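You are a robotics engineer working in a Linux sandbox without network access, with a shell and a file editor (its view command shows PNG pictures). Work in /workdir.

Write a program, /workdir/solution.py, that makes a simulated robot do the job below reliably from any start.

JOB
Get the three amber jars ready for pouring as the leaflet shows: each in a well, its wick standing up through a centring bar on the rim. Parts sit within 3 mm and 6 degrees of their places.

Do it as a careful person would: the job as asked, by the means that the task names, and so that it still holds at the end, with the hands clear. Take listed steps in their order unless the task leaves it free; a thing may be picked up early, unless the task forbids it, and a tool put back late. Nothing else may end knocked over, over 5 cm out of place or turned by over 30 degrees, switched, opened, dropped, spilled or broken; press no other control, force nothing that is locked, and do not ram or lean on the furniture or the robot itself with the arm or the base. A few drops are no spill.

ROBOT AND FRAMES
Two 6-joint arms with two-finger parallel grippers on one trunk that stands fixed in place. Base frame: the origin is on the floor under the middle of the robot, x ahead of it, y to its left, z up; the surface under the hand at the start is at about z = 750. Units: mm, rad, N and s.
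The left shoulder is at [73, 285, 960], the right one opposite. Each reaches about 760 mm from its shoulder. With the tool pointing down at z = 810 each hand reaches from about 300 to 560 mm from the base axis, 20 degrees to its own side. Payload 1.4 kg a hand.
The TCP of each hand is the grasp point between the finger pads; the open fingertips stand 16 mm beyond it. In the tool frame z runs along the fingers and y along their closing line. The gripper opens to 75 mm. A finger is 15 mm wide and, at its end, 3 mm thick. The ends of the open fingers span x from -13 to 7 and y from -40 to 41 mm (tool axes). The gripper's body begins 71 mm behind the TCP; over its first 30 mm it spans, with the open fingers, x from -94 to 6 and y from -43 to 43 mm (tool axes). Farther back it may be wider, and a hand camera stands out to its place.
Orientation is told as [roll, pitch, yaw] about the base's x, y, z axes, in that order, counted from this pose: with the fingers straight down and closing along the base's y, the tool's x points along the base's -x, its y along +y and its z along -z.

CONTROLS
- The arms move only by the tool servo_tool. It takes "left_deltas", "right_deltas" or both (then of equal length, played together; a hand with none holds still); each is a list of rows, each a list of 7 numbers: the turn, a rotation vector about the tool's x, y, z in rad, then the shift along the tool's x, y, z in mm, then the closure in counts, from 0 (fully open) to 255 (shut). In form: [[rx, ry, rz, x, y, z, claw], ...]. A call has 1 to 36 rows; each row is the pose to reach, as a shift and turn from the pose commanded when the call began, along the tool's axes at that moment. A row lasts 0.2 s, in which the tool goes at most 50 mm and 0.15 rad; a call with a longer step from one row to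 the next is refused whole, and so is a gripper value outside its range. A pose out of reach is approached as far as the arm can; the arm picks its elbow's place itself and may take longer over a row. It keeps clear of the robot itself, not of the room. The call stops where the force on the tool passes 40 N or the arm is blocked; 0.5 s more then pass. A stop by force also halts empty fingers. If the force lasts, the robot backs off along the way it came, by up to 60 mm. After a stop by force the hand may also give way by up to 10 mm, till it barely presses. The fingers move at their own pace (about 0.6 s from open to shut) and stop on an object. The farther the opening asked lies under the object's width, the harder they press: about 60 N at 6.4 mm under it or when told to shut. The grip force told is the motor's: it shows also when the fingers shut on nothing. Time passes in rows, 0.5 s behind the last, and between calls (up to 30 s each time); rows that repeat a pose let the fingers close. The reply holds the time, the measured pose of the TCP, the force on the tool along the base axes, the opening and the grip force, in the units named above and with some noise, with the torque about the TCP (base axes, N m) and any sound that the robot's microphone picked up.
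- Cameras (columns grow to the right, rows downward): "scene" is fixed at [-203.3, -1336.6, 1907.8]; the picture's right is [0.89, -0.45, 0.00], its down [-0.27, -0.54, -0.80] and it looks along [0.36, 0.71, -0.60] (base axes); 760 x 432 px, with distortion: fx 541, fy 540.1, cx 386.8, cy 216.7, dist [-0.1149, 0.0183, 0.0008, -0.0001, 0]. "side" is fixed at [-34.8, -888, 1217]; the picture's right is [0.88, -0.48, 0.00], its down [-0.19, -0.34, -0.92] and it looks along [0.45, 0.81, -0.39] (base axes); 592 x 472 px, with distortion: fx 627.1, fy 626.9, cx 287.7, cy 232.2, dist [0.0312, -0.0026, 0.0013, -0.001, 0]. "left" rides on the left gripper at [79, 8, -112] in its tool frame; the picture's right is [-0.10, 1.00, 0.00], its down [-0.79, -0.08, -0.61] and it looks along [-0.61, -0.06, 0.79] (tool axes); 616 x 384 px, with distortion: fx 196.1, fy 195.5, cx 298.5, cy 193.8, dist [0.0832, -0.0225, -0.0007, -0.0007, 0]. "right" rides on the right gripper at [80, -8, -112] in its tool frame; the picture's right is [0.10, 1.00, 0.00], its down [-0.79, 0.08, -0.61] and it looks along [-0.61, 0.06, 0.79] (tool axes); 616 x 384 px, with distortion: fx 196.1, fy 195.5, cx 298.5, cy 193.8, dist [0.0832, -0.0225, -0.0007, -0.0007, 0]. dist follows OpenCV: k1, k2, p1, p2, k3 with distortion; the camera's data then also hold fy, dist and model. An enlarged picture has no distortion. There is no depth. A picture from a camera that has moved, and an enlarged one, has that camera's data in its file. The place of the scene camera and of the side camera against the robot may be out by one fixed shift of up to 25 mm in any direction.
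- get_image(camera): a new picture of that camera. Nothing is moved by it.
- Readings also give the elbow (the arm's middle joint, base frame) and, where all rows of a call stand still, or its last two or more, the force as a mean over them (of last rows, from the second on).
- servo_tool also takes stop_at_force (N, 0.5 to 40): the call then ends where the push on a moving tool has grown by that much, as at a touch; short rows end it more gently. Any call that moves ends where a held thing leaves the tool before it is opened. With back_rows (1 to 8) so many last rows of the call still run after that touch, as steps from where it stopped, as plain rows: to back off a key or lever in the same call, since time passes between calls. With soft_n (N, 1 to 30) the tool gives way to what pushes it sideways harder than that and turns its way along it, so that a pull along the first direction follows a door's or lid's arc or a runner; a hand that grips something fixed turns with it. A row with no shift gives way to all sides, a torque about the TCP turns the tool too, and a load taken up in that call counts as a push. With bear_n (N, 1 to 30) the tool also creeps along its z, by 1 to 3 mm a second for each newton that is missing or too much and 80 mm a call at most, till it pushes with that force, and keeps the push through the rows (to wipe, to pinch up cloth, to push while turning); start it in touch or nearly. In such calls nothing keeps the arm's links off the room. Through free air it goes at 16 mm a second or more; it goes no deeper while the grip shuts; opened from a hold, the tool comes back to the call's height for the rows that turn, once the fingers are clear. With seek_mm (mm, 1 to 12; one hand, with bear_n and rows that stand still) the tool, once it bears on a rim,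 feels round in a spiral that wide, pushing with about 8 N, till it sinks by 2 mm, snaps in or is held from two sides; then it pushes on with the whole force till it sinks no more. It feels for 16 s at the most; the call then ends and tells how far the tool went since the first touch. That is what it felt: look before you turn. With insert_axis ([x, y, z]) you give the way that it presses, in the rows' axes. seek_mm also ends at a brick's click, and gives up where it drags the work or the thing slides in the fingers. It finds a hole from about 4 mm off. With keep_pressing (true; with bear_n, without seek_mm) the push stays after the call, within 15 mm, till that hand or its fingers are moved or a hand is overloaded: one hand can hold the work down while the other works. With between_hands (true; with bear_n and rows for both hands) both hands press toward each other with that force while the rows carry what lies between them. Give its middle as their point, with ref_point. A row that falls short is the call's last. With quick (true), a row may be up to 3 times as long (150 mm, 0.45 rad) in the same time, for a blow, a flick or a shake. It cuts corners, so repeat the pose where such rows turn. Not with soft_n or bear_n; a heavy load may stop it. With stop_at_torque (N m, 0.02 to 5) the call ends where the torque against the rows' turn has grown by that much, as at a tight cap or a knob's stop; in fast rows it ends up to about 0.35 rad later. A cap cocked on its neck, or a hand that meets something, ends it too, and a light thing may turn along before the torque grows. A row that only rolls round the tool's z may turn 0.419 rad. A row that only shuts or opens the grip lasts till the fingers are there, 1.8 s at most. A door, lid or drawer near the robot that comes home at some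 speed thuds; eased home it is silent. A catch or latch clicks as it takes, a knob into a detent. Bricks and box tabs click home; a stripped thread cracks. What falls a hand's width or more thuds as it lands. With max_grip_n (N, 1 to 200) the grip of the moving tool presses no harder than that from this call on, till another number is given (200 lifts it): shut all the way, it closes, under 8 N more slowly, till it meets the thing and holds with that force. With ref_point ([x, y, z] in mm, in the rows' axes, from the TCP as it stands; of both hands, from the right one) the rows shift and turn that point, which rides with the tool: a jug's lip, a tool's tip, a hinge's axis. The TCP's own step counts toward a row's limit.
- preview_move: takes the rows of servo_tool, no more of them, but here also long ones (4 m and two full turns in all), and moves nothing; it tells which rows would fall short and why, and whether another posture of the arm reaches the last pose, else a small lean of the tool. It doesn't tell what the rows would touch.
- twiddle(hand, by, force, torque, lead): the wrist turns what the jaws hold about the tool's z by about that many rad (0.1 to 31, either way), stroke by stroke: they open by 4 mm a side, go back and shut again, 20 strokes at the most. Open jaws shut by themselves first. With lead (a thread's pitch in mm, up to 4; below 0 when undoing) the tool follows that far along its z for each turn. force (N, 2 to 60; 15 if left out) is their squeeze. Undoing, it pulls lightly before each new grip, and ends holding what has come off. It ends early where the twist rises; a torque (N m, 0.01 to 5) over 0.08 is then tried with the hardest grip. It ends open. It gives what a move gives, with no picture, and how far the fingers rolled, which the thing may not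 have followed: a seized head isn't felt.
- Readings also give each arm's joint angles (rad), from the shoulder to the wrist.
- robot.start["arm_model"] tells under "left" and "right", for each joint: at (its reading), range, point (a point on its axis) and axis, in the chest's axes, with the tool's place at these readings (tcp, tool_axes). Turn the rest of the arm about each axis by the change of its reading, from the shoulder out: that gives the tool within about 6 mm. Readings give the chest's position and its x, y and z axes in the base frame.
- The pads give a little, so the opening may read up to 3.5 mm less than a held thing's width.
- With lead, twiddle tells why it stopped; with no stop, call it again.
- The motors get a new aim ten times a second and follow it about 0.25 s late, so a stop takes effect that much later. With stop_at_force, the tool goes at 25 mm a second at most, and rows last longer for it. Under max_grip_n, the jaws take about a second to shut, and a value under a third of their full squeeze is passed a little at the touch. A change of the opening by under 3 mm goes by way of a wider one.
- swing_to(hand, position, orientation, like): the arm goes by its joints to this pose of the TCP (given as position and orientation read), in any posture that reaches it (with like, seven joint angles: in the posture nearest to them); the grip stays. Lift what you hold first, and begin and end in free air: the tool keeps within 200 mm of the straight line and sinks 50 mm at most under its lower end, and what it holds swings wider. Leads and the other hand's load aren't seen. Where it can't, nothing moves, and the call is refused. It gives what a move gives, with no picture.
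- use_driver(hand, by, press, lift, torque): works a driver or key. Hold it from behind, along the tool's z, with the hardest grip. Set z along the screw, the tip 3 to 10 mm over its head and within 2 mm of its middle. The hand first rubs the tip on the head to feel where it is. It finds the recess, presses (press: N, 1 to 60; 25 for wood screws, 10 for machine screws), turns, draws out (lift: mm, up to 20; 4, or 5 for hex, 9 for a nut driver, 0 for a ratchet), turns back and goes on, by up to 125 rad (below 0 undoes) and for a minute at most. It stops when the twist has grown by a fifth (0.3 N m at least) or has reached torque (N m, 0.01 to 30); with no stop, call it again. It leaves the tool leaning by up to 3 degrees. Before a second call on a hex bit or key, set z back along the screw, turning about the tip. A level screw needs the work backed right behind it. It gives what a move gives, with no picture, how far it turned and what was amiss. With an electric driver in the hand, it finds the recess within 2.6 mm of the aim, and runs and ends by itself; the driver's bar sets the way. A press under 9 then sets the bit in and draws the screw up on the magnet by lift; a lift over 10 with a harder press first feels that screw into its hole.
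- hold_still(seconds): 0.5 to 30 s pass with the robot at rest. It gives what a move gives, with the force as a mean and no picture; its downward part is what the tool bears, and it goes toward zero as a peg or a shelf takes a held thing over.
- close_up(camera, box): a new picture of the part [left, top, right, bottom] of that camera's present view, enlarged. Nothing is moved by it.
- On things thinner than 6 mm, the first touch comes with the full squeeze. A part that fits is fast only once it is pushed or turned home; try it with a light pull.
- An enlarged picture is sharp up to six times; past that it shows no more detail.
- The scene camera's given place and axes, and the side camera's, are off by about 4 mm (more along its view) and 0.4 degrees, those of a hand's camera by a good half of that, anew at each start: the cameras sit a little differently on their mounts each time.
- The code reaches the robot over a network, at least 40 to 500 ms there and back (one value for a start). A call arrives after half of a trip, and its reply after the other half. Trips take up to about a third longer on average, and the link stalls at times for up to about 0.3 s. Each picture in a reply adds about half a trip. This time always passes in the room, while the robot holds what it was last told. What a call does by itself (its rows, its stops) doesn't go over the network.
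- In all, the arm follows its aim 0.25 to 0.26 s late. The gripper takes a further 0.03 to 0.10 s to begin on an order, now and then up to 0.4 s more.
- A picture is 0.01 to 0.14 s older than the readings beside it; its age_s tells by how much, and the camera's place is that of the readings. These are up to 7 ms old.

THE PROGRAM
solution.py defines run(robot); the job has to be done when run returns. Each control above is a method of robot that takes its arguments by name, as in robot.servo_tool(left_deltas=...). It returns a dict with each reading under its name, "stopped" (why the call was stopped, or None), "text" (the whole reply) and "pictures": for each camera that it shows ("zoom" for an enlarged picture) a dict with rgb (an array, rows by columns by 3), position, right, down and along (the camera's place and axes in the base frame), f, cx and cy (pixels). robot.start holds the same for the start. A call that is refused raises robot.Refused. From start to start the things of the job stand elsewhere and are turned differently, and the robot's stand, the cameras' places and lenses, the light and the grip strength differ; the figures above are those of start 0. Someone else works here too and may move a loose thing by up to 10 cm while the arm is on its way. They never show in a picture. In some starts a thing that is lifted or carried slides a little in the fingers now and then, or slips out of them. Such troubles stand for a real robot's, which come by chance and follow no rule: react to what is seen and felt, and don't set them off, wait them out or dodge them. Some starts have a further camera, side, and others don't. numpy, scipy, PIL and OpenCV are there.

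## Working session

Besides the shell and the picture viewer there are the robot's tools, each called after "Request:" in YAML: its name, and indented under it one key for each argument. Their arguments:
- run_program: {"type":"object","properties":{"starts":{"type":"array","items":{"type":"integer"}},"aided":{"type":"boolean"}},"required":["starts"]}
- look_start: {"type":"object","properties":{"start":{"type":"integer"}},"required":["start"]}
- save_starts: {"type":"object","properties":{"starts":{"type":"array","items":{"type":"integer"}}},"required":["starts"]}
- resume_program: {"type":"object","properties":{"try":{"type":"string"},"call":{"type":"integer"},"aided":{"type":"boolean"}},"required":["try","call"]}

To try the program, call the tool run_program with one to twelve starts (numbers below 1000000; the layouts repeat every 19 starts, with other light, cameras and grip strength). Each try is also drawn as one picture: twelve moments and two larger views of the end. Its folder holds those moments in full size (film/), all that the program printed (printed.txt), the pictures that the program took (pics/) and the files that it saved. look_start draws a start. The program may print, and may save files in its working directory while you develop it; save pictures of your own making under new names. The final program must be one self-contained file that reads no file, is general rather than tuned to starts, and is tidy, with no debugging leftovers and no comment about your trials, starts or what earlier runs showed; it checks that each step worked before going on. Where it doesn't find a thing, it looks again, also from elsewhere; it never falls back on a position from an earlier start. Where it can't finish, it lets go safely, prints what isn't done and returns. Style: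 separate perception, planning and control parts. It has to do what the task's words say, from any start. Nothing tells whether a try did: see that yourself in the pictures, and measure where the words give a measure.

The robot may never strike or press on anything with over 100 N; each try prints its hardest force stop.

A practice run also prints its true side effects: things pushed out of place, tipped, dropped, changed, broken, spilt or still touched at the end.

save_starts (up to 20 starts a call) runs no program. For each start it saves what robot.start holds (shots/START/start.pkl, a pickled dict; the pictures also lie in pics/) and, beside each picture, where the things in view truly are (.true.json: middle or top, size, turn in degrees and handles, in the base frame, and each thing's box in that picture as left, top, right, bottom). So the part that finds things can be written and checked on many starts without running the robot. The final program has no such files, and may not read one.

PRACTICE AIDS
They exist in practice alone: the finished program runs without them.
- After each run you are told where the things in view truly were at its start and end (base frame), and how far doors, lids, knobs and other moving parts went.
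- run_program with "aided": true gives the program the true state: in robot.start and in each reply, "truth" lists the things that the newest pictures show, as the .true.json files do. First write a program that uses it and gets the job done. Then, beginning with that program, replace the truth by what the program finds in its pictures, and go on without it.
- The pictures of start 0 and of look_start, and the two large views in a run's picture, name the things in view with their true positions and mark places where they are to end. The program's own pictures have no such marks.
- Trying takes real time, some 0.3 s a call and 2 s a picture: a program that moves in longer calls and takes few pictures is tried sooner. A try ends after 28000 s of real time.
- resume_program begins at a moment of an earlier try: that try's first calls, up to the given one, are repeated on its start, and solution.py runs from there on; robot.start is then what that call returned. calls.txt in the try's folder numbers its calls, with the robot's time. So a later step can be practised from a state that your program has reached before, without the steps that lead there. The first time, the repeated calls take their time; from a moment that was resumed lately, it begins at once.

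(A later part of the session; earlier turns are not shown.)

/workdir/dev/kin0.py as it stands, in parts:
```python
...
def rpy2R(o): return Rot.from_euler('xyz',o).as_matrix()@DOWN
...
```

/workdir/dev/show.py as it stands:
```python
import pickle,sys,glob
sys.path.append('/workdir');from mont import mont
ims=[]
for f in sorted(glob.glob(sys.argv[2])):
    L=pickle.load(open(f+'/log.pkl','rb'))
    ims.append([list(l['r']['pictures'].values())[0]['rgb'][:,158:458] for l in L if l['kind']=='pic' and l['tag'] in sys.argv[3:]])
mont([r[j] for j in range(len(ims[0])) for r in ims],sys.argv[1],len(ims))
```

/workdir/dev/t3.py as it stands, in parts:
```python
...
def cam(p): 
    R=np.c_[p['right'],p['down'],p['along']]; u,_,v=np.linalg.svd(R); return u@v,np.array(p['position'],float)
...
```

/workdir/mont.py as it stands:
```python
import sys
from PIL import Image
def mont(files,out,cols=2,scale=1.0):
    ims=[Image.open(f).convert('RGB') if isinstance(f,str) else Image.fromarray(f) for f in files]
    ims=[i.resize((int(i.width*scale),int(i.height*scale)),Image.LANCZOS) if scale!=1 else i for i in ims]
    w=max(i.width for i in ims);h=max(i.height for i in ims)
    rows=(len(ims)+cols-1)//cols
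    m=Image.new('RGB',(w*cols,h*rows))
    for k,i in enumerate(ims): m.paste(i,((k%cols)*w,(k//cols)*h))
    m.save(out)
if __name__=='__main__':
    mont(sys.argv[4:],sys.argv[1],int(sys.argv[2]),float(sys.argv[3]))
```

View /workdir/pics/b.png

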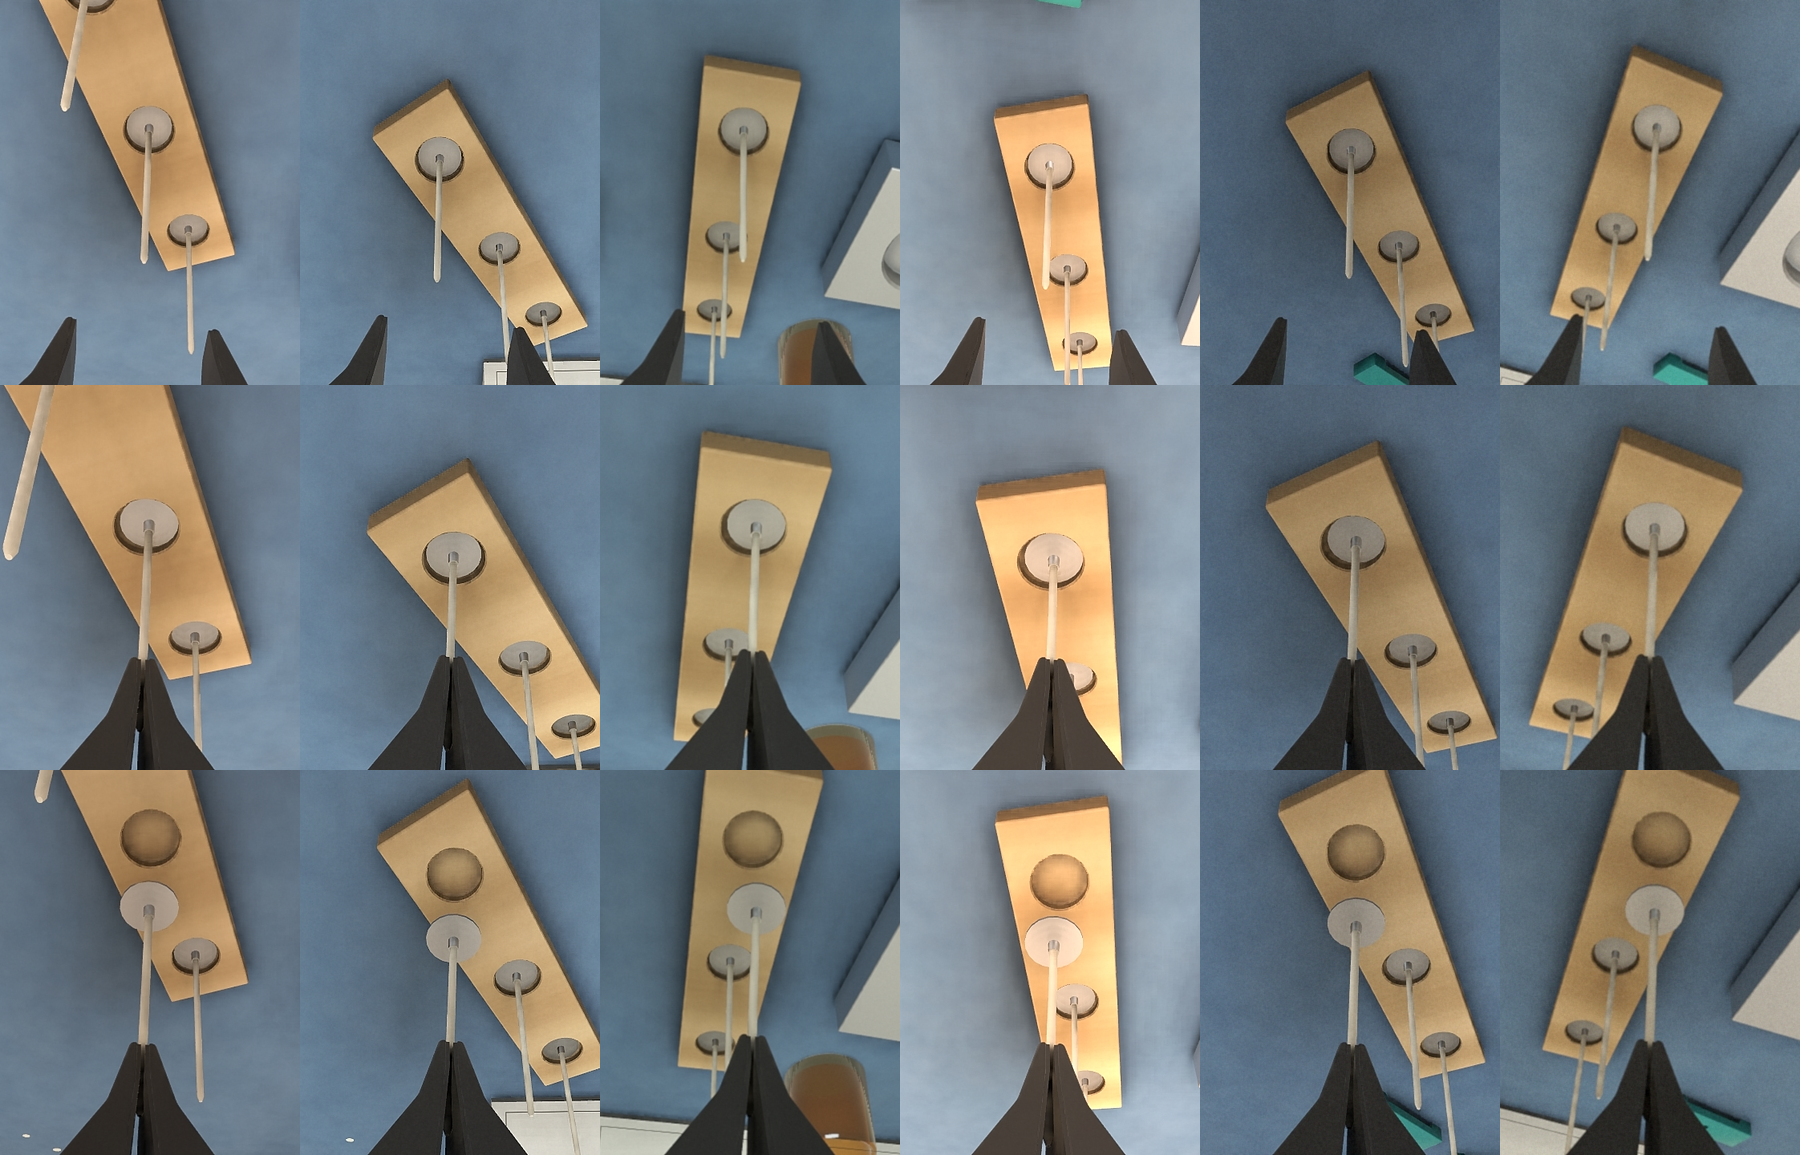

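View /workdir/pics/a.png

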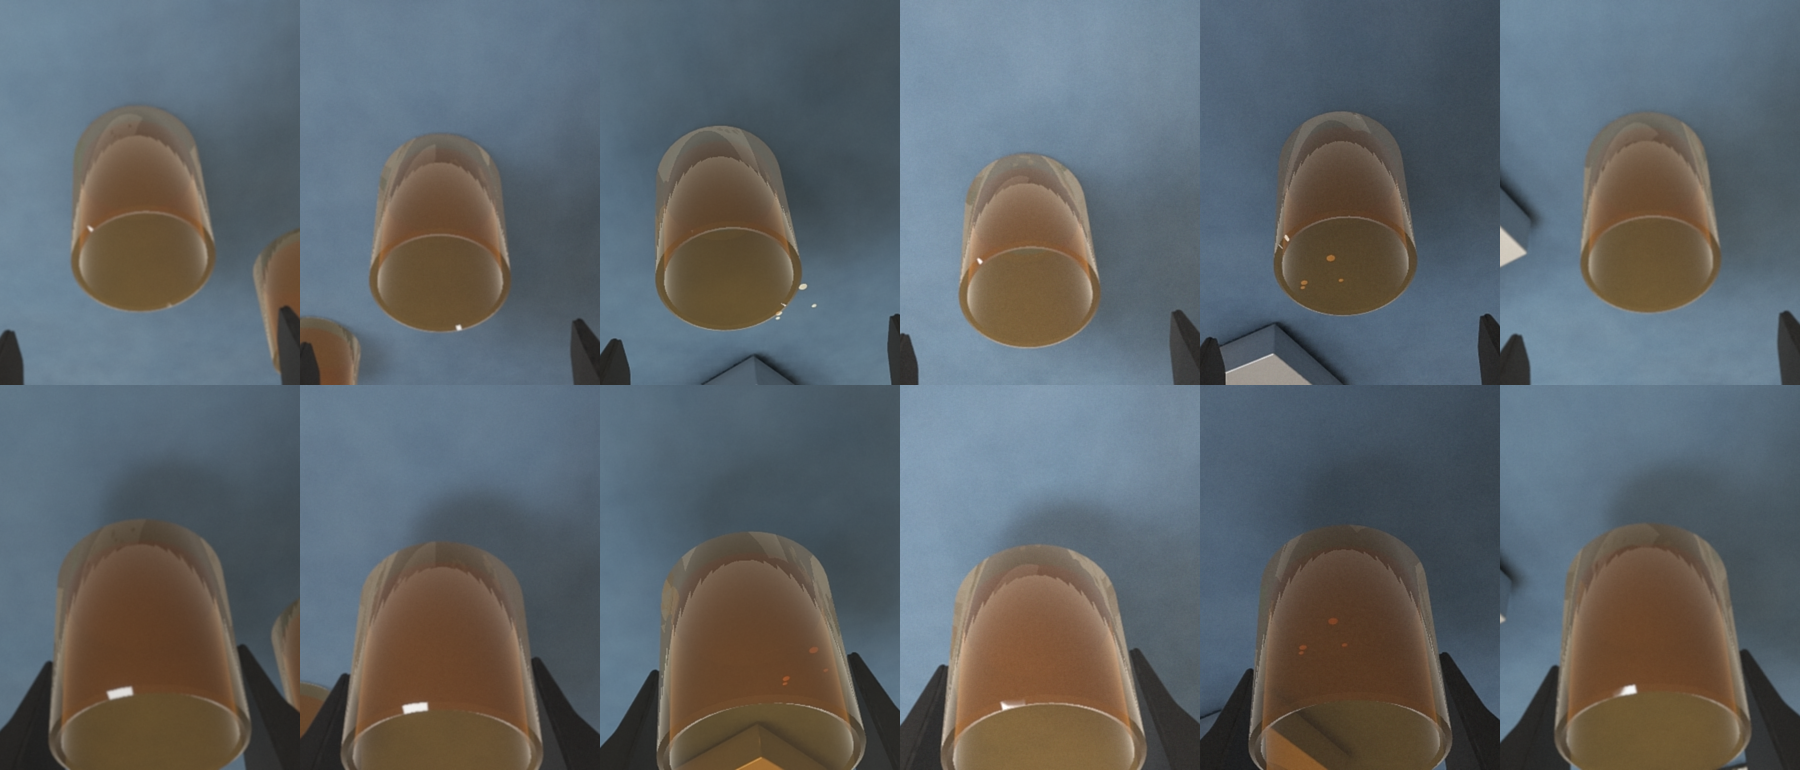

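```bash
cd /workdir
cat > dev/t6.py <<'E'
from t3 import *
np.set_printoptions(precision=4)
for h in('right','left'):
    A=[]
    for s in range(19):
        d=pickle.load(open(f'../shots/{s}/start.pkl','rb'));p=d['pictures'][h];R,c=cam(p);Rt=rpy2R(d[h+'_orientation'])
        A.append([*(Rt.T@(c-d[h+'_position'])),*Rot.from_matrix(Rt.T@R).as_rotvec(),p['f'],p['cx'],p['cy'],p['dist'][0]])
    print(h,np.mean(A,0),np.std(A,0))
np.set_printoptions(precision=1)
L=pickle.load(open('../runs/003_start0/log.pkl','rb'));ims=[]
for l in L:
    if l['kind']=='pic' and l['box']==[215,130,385,230]:
        p=l['r']['pictures']['zoom'];im=p['rgb'].copy();f=im.astype(float)
        m=((f.max(2)<90)&(f[...,2]<f[...,0]*1.25+3)&(f[...,1]<f[...,0]*1.3)).astype(np.uint8); m=cv2.morphologyEx(m,cv2.MORPH_OPEN,np.ones((3,3)))
        print(l['last']['right_opening'],p['f'],p['cx'],p['cy'])
        for c in cv2.findContours(m[:310],cv2.RETR_EXTERNAL,cv2.CHAIN_APPROX_NONE)[0]:
            if cv2.contourArea(c)>2000: print('  ',cv2.approxPolyDP(c,1.2,True)[:,0].tolist())
        ims.append(np.clip(255*(im/255.)**.5,0,255).astype(np.uint8))
L=pickle.load(open('../runs/007_start2/log.pkl','rb'))
ims=[ims[2]]+[np.clip(255*(l['r']['pictures']['zoom']['rgb']/255.)**.7,0,255).astype(np.uint8) for l in L if l.get('tag')=='fingers'][1:]
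mont(ims,'../pics/a.png',2,1.3)
E
cd dev; python t6.py; cd ..; python dev/show.py pics/b.png 'runs/007*' barshut barheld; python mont.py pics/b.png 1 0.7 pics/b.png
```

```text
right [  79.6231   -7.7479 -111.8848   -0.5338   -0.4835    1.4153  196.1     298.5     193.8       0.0832] [0.8671 0.7544 0.1619 0.001  0.001  0.0013 0.     0.     0.     0.    ]
left [  79.5657    7.7418 -111.4346   -0.4962   -0.5469    1.6017  196.1     298.5     193.8       0.0832] [0.4581 0.3659 0.2    0.0011 0.0013 0.001  0.     0.     0.     0.    ]
74.9 721.2 302.4 242.5
   [[481, 164], [469, 206], [467, 309], [615, 309], [615, 302], [551, 241], [497, 165], [493, 162]]
   [[101, 129], [94, 130], [36, 197], [26, 207], [0, 226], [0, 309], [95, 309], [102, 266], [111, 189], [111, 157], [109, 134]]
   [[301, 97], [299, 103], [295, 105], [296, 112], [285, 119], [283, 117], [277, 117], [276, 120], [272, 120], [272, 126], [267, 127], [261, 138], [257, 137], [260, 150], [258, 151], [256, 157], [251, 155], [251, 158], [254, 161], [247, 164], [248, 173], [245, 179], [247, 188], [251, 190], [253, 196], [255, 197], [252, 201], [252, 203], [255, 201], [256, 202], [254, 205], [253, 214], [266, 212], [266, 210], [263, 210], [262, 208], [258, 210], [256, 208], [259, 201], [261, 206], [264, 208], [269, 206], [270, 209], [273, 209], [271, 206], [273, 205], [274, 200], [279, 201], [280, 197], [287, 199], [284, 206], [283, 203], [276, 205], [276, 207], [280, 209], [279, 212], [282, 214], [281, 226], [286, 230], [286, 233], [289, 234], [292, 240], [297, 239], [298, 241], [304, 242], [301, 243], [301, 245], [307, 246], [309, 249], [322, 256], [321, 263], [314, 266], [314, 268], [321, 268], [322, 271], [330, 268], [331, 273], [343, 273], [347, 276], [346, 281], [343, 282], [343, 284], [350, 285], [346, 286], [344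, 290], [340, 291], [339, 295], [336, 296], [336, 298], [338, 298], [338, 296], [342, 294], [345, 296], [345, 299], [338, 300], [339, 303], [331, 306], [330, 308], [329, 305], [325, 305], [323, 307], [322, 305], [319, 305], [317, 301], [314, 301], [313, 304], [310, 303], [302, 308], [294, 309], [293, 306], [291, 306], [289, 309], [401, 309], [396, 308], [393, 305], [395, 300], [387, 297], [391, 291], [390, 285], [397, 280], [402, 281], [404, 279], [403, 274], [407, 276], [411, 273], [412, 275], [416, 276], [422, 275], [421, 271], [424, 270], [424, 268], [422, 268], [422, 270], [418, 273], [413, 272], [416, 270], [416, 267], [414, 267], [413, 270], [403, 272], [403, 265], [281, 184], [281, 177], [278, 176], [281, 174], [282, 166], [281, 161], [277, 160], [282, 159], [282, 154], [277, 153], [282, 152], [283, 150], [289, 152], [290, 148], [295, 146], [296, 140], [299, 142], [299, 134], [302, 132], [322, 133], [323, 131], [328, 130], [329, 133], [331, 133], [331, 131], [335, 130], [336, 127], [340, 127], [340, 125], [337, 124], [338, 121], [341, 120], [340, 116], [344, 115], [344, 113], [340, 113], [337, 116], [332, 116], [333, 111], [330, 110], [315, 111], [315, 104], [310, 104], [308, 100], [304, 101], [303, 97]]
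   [[417, 79], [409, 81], [409, 85], [411, 86], [407, 98], [403, 94], [406, 93], [406, 91], [403, 91], [402, 94], [398, 93], [398, 95], [404, 99], [402, 100], [401, 105], [406, 104], [409, 108], [406, 116], [402, 115], [404, 112], [402, 112], [401, 109], [398, 110], [398, 114], [403, 116], [401, 123], [394, 115], [385, 116], [385, 120], [382, 121], [382, 124], [379, 126], [378, 122], [376, 122], [376, 125], [372, 128], [371, 124], [361, 123], [361, 125], [366, 125], [368, 128], [365, 130], [364, 127], [361, 127], [355, 137], [355, 139], [363, 142], [365, 149], [369, 150], [367, 155], [370, 156], [369, 160], [376, 168], [374, 169], [376, 173], [374, 174], [374, 178], [378, 178], [377, 172], [383, 168], [383, 172], [380, 174], [383, 184], [391, 185], [396, 194], [399, 194], [396, 187], [397, 186], [402, 188], [408, 187], [411, 190], [409, 193], [412, 193], [413, 191], [424, 192], [424, 189], [419, 187], [420, 185], [423, 184], [426, 186], [427, 183], [431, 184], [429, 181], [434, 177], [435, 180], [437, 180], [437, 178], [435, 178], [434, 175], [431, 175], [429, 168], [433, 166], [433, 164], [429, 164], [431, 153], [428, 151], [431, 150], [431, 148], [427, 142], [430, 140], [430, 133], [434, 126], [434, 123], [428, 115], [427, 110], [431, 108], [432, 100], [428, 99], [425, 95], [429, 94], [429, 92], [425, 89], [425, 82], [422, 81], [420, 86], [417, 83]]
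50.9 721.2 302.4 242.5
   [[423, 159], [412, 201], [414, 224], [412, 266], [410, 274], [410, 309], [553, 309], [486, 239], [439, 161], [434, 157]]
   [[169, 137], [158, 134], [153, 138], [100, 212], [1, 295], [0, 309], [156, 309], [170, 189]]
   [[280, 139], [277, 146], [273, 147], [271, 156], [272, 161], [268, 164], [270, 170], [268, 173], [271, 175], [270, 180], [275, 188], [273, 191], [277, 194], [277, 201], [281, 202], [280, 205], [285, 206], [290, 212], [294, 211], [302, 220], [305, 221], [305, 223], [307, 223], [308, 220], [310, 225], [314, 227], [315, 231], [322, 232], [323, 234], [326, 232], [329, 238], [334, 239], [337, 242], [341, 242], [342, 244], [346, 244], [348, 248], [353, 249], [354, 251], [357, 250], [359, 254], [370, 255], [371, 257], [376, 257], [386, 263], [394, 263], [388, 255], [382, 254], [379, 249], [290, 191], [281, 183], [281, 170], [283, 167], [281, 164], [286, 156], [286, 153], [284, 152], [293, 152], [296, 149], [296, 143], [300, 140], [303, 133], [304, 135], [310, 136], [315, 132], [320, 131], [324, 135], [326, 135], [327, 132], [328, 135], [335, 132], [337, 135], [340, 135], [341, 133], [342, 138], [344, 138], [345, 134], [348, 135], [351, 133], [353, 136], [347, 140], [345, 144], [346, 149], [348, 149], [349, 146], [351, 153], [353, 153], [354, 147], [359, 149], [359, 154], [366, 157], [366, 164], [368, 164], [369, 160], [371, 162], [371, 166], [375, 164], [375, 168], [378, 170], [390, 168], [391, 166], [396, 165], [396, 163], [392, 161], [393, 158], [391, 155], [387, 154], [384, 148], [379, 146], [381, 145], [381, 142], [378, 137], [375, 136], [373, 132], [366, 133], [360, 129], [356, 129], [350, 125], [349, 121], [335, 119], [327, 123], [321, 122], [320, 126], [319, 124], [306, 125], [305, 129], [304, 127], [300, 127], [299, 130], [295,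 130], [294, 132], [285, 135], [284, 138]]
22.1 721.2 302.4 242.5
   [[270, 160], [266, 172], [269, 176], [270, 182], [272, 183], [273, 190], [278, 193], [276, 195], [278, 202], [282, 203], [283, 207], [287, 208], [281, 212], [281, 216], [285, 222], [282, 223], [282, 225], [285, 227], [286, 233], [295, 238], [293, 241], [296, 241], [297, 239], [302, 242], [302, 245], [308, 245], [311, 250], [315, 250], [320, 253], [330, 253], [330, 249], [334, 248], [336, 242], [342, 243], [340, 309], [467, 309], [429, 264], [426, 257], [421, 256], [404, 235], [384, 191], [384, 182], [378, 173], [378, 169], [375, 167], [375, 159], [371, 159], [368, 151], [357, 149], [351, 153], [350, 176], [346, 198], [345, 222], [343, 224], [283, 186], [281, 182], [277, 181], [281, 180], [281, 178], [278, 177], [279, 173], [274, 172], [280, 171], [280, 168], [276, 163], [277, 160]]
   [[242, 143], [232, 140], [226, 145], [191, 212], [184, 222], [97, 309], [229, 309], [233, 281], [241, 187]]
   [[342, 70], [340, 70], [339, 74], [336, 73], [335, 75], [332, 75], [333, 79], [330, 80], [329, 83], [325, 82], [324, 87], [322, 86], [322, 79], [315, 79], [312, 83], [311, 79], [304, 79], [296, 93], [296, 95], [299, 96], [296, 98], [293, 108], [296, 109], [293, 110], [293, 115], [290, 118], [290, 122], [286, 124], [287, 127], [281, 135], [277, 136], [277, 141], [274, 145], [274, 152], [270, 154], [270, 157], [284, 157], [285, 155], [288, 155], [291, 149], [294, 151], [294, 147], [296, 146], [296, 140], [294, 139], [297, 138], [300, 140], [300, 136], [309, 137], [313, 133], [318, 132], [325, 136], [331, 135], [332, 137], [337, 138], [339, 132], [340, 135], [342, 135], [345, 132], [348, 133], [350, 129], [352, 133], [355, 133], [354, 127], [358, 122], [357, 117], [362, 117], [362, 115], [353, 115], [357, 111], [358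, 103], [353, 102], [354, 99], [352, 98], [352, 92], [347, 90], [347, 86], [351, 84], [350, 80], [345, 81], [344, 84], [343, 83], [346, 75], [342, 73]]
4.1 721.2 302.4 242.5
   [[340, 83], [337, 81], [334, 81], [333, 83], [328, 82], [328, 90], [324, 97], [322, 92], [320, 92], [319, 95], [317, 88], [313, 87], [312, 84], [310, 84], [312, 87], [307, 90], [303, 89], [301, 92], [295, 92], [296, 100], [293, 101], [293, 111], [290, 112], [289, 119], [287, 120], [290, 130], [288, 133], [278, 133], [277, 136], [274, 136], [277, 143], [271, 148], [241, 221], [165, 309], [274, 309], [276, 306], [275, 293], [278, 277], [277, 265], [279, 264], [284, 215], [285, 228], [287, 229], [286, 234], [289, 234], [292, 238], [295, 237], [299, 240], [297, 275], [299, 276], [297, 277], [296, 297], [298, 298], [296, 299], [296, 307], [294, 307], [294, 300], [290, 300], [288, 309], [412, 309], [383, 271], [383, 267], [378, 264], [379, 260], [377, 259], [376, 254], [371, 251], [370, 245], [368, 245], [366, 241], [351, 228], [324, 153], [320, 148], [315, 148], [308, 151], [304, 196], [300, 197], [291, 191], [285, 184], [286, 172], [293, 159], [293, 156], [290, 158], [289, 157], [290, 144], [299, 146], [300, 142], [303, 140], [301, 137], [302, 136], [309, 136], [314, 132], [320, 131], [328, 136], [331, 136], [332, 133], [336, 136], [336, 132], [341, 134], [342, 131], [351, 131], [351, 129], [354, 128], [353, 123], [355, 121], [358, 122], [356, 117], [350, 118], [350, 115], [354, 113], [354, 111], [349, 111], [342, 102], [344, 99], [342, 99], [341, 96], [342, 95], [343, 97], [349, 98], [350, 94], [344, 92], [344, 89], [340, 86]]
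0.0 721.2 302.4 242.5
   [[344, 101], [338, 99], [338, 104], [330, 104], [325, 109], [320, 109], [319, 107], [315, 106], [311, 107], [308, 104], [309, 101], [299, 107], [297, 114], [292, 118], [293, 129], [289, 132], [288, 136], [283, 136], [281, 142], [278, 143], [281, 147], [278, 148], [277, 154], [279, 154], [281, 158], [276, 159], [279, 172], [258, 225], [188, 309], [392, 309], [358, 261], [363, 258], [365, 252], [370, 258], [373, 258], [370, 251], [372, 247], [373, 250], [375, 250], [375, 248], [330, 216], [308, 152], [303, 144], [300, 143], [303, 135], [309, 138], [313, 133], [323, 134], [328, 139], [331, 139], [330, 136], [334, 134], [342, 139], [342, 137], [339, 136], [341, 134], [345, 135], [349, 134], [350, 132], [357, 136], [357, 133], [351, 129], [351, 121], [349, 114], [347, 113], [348, 108], [344, 106]]
```

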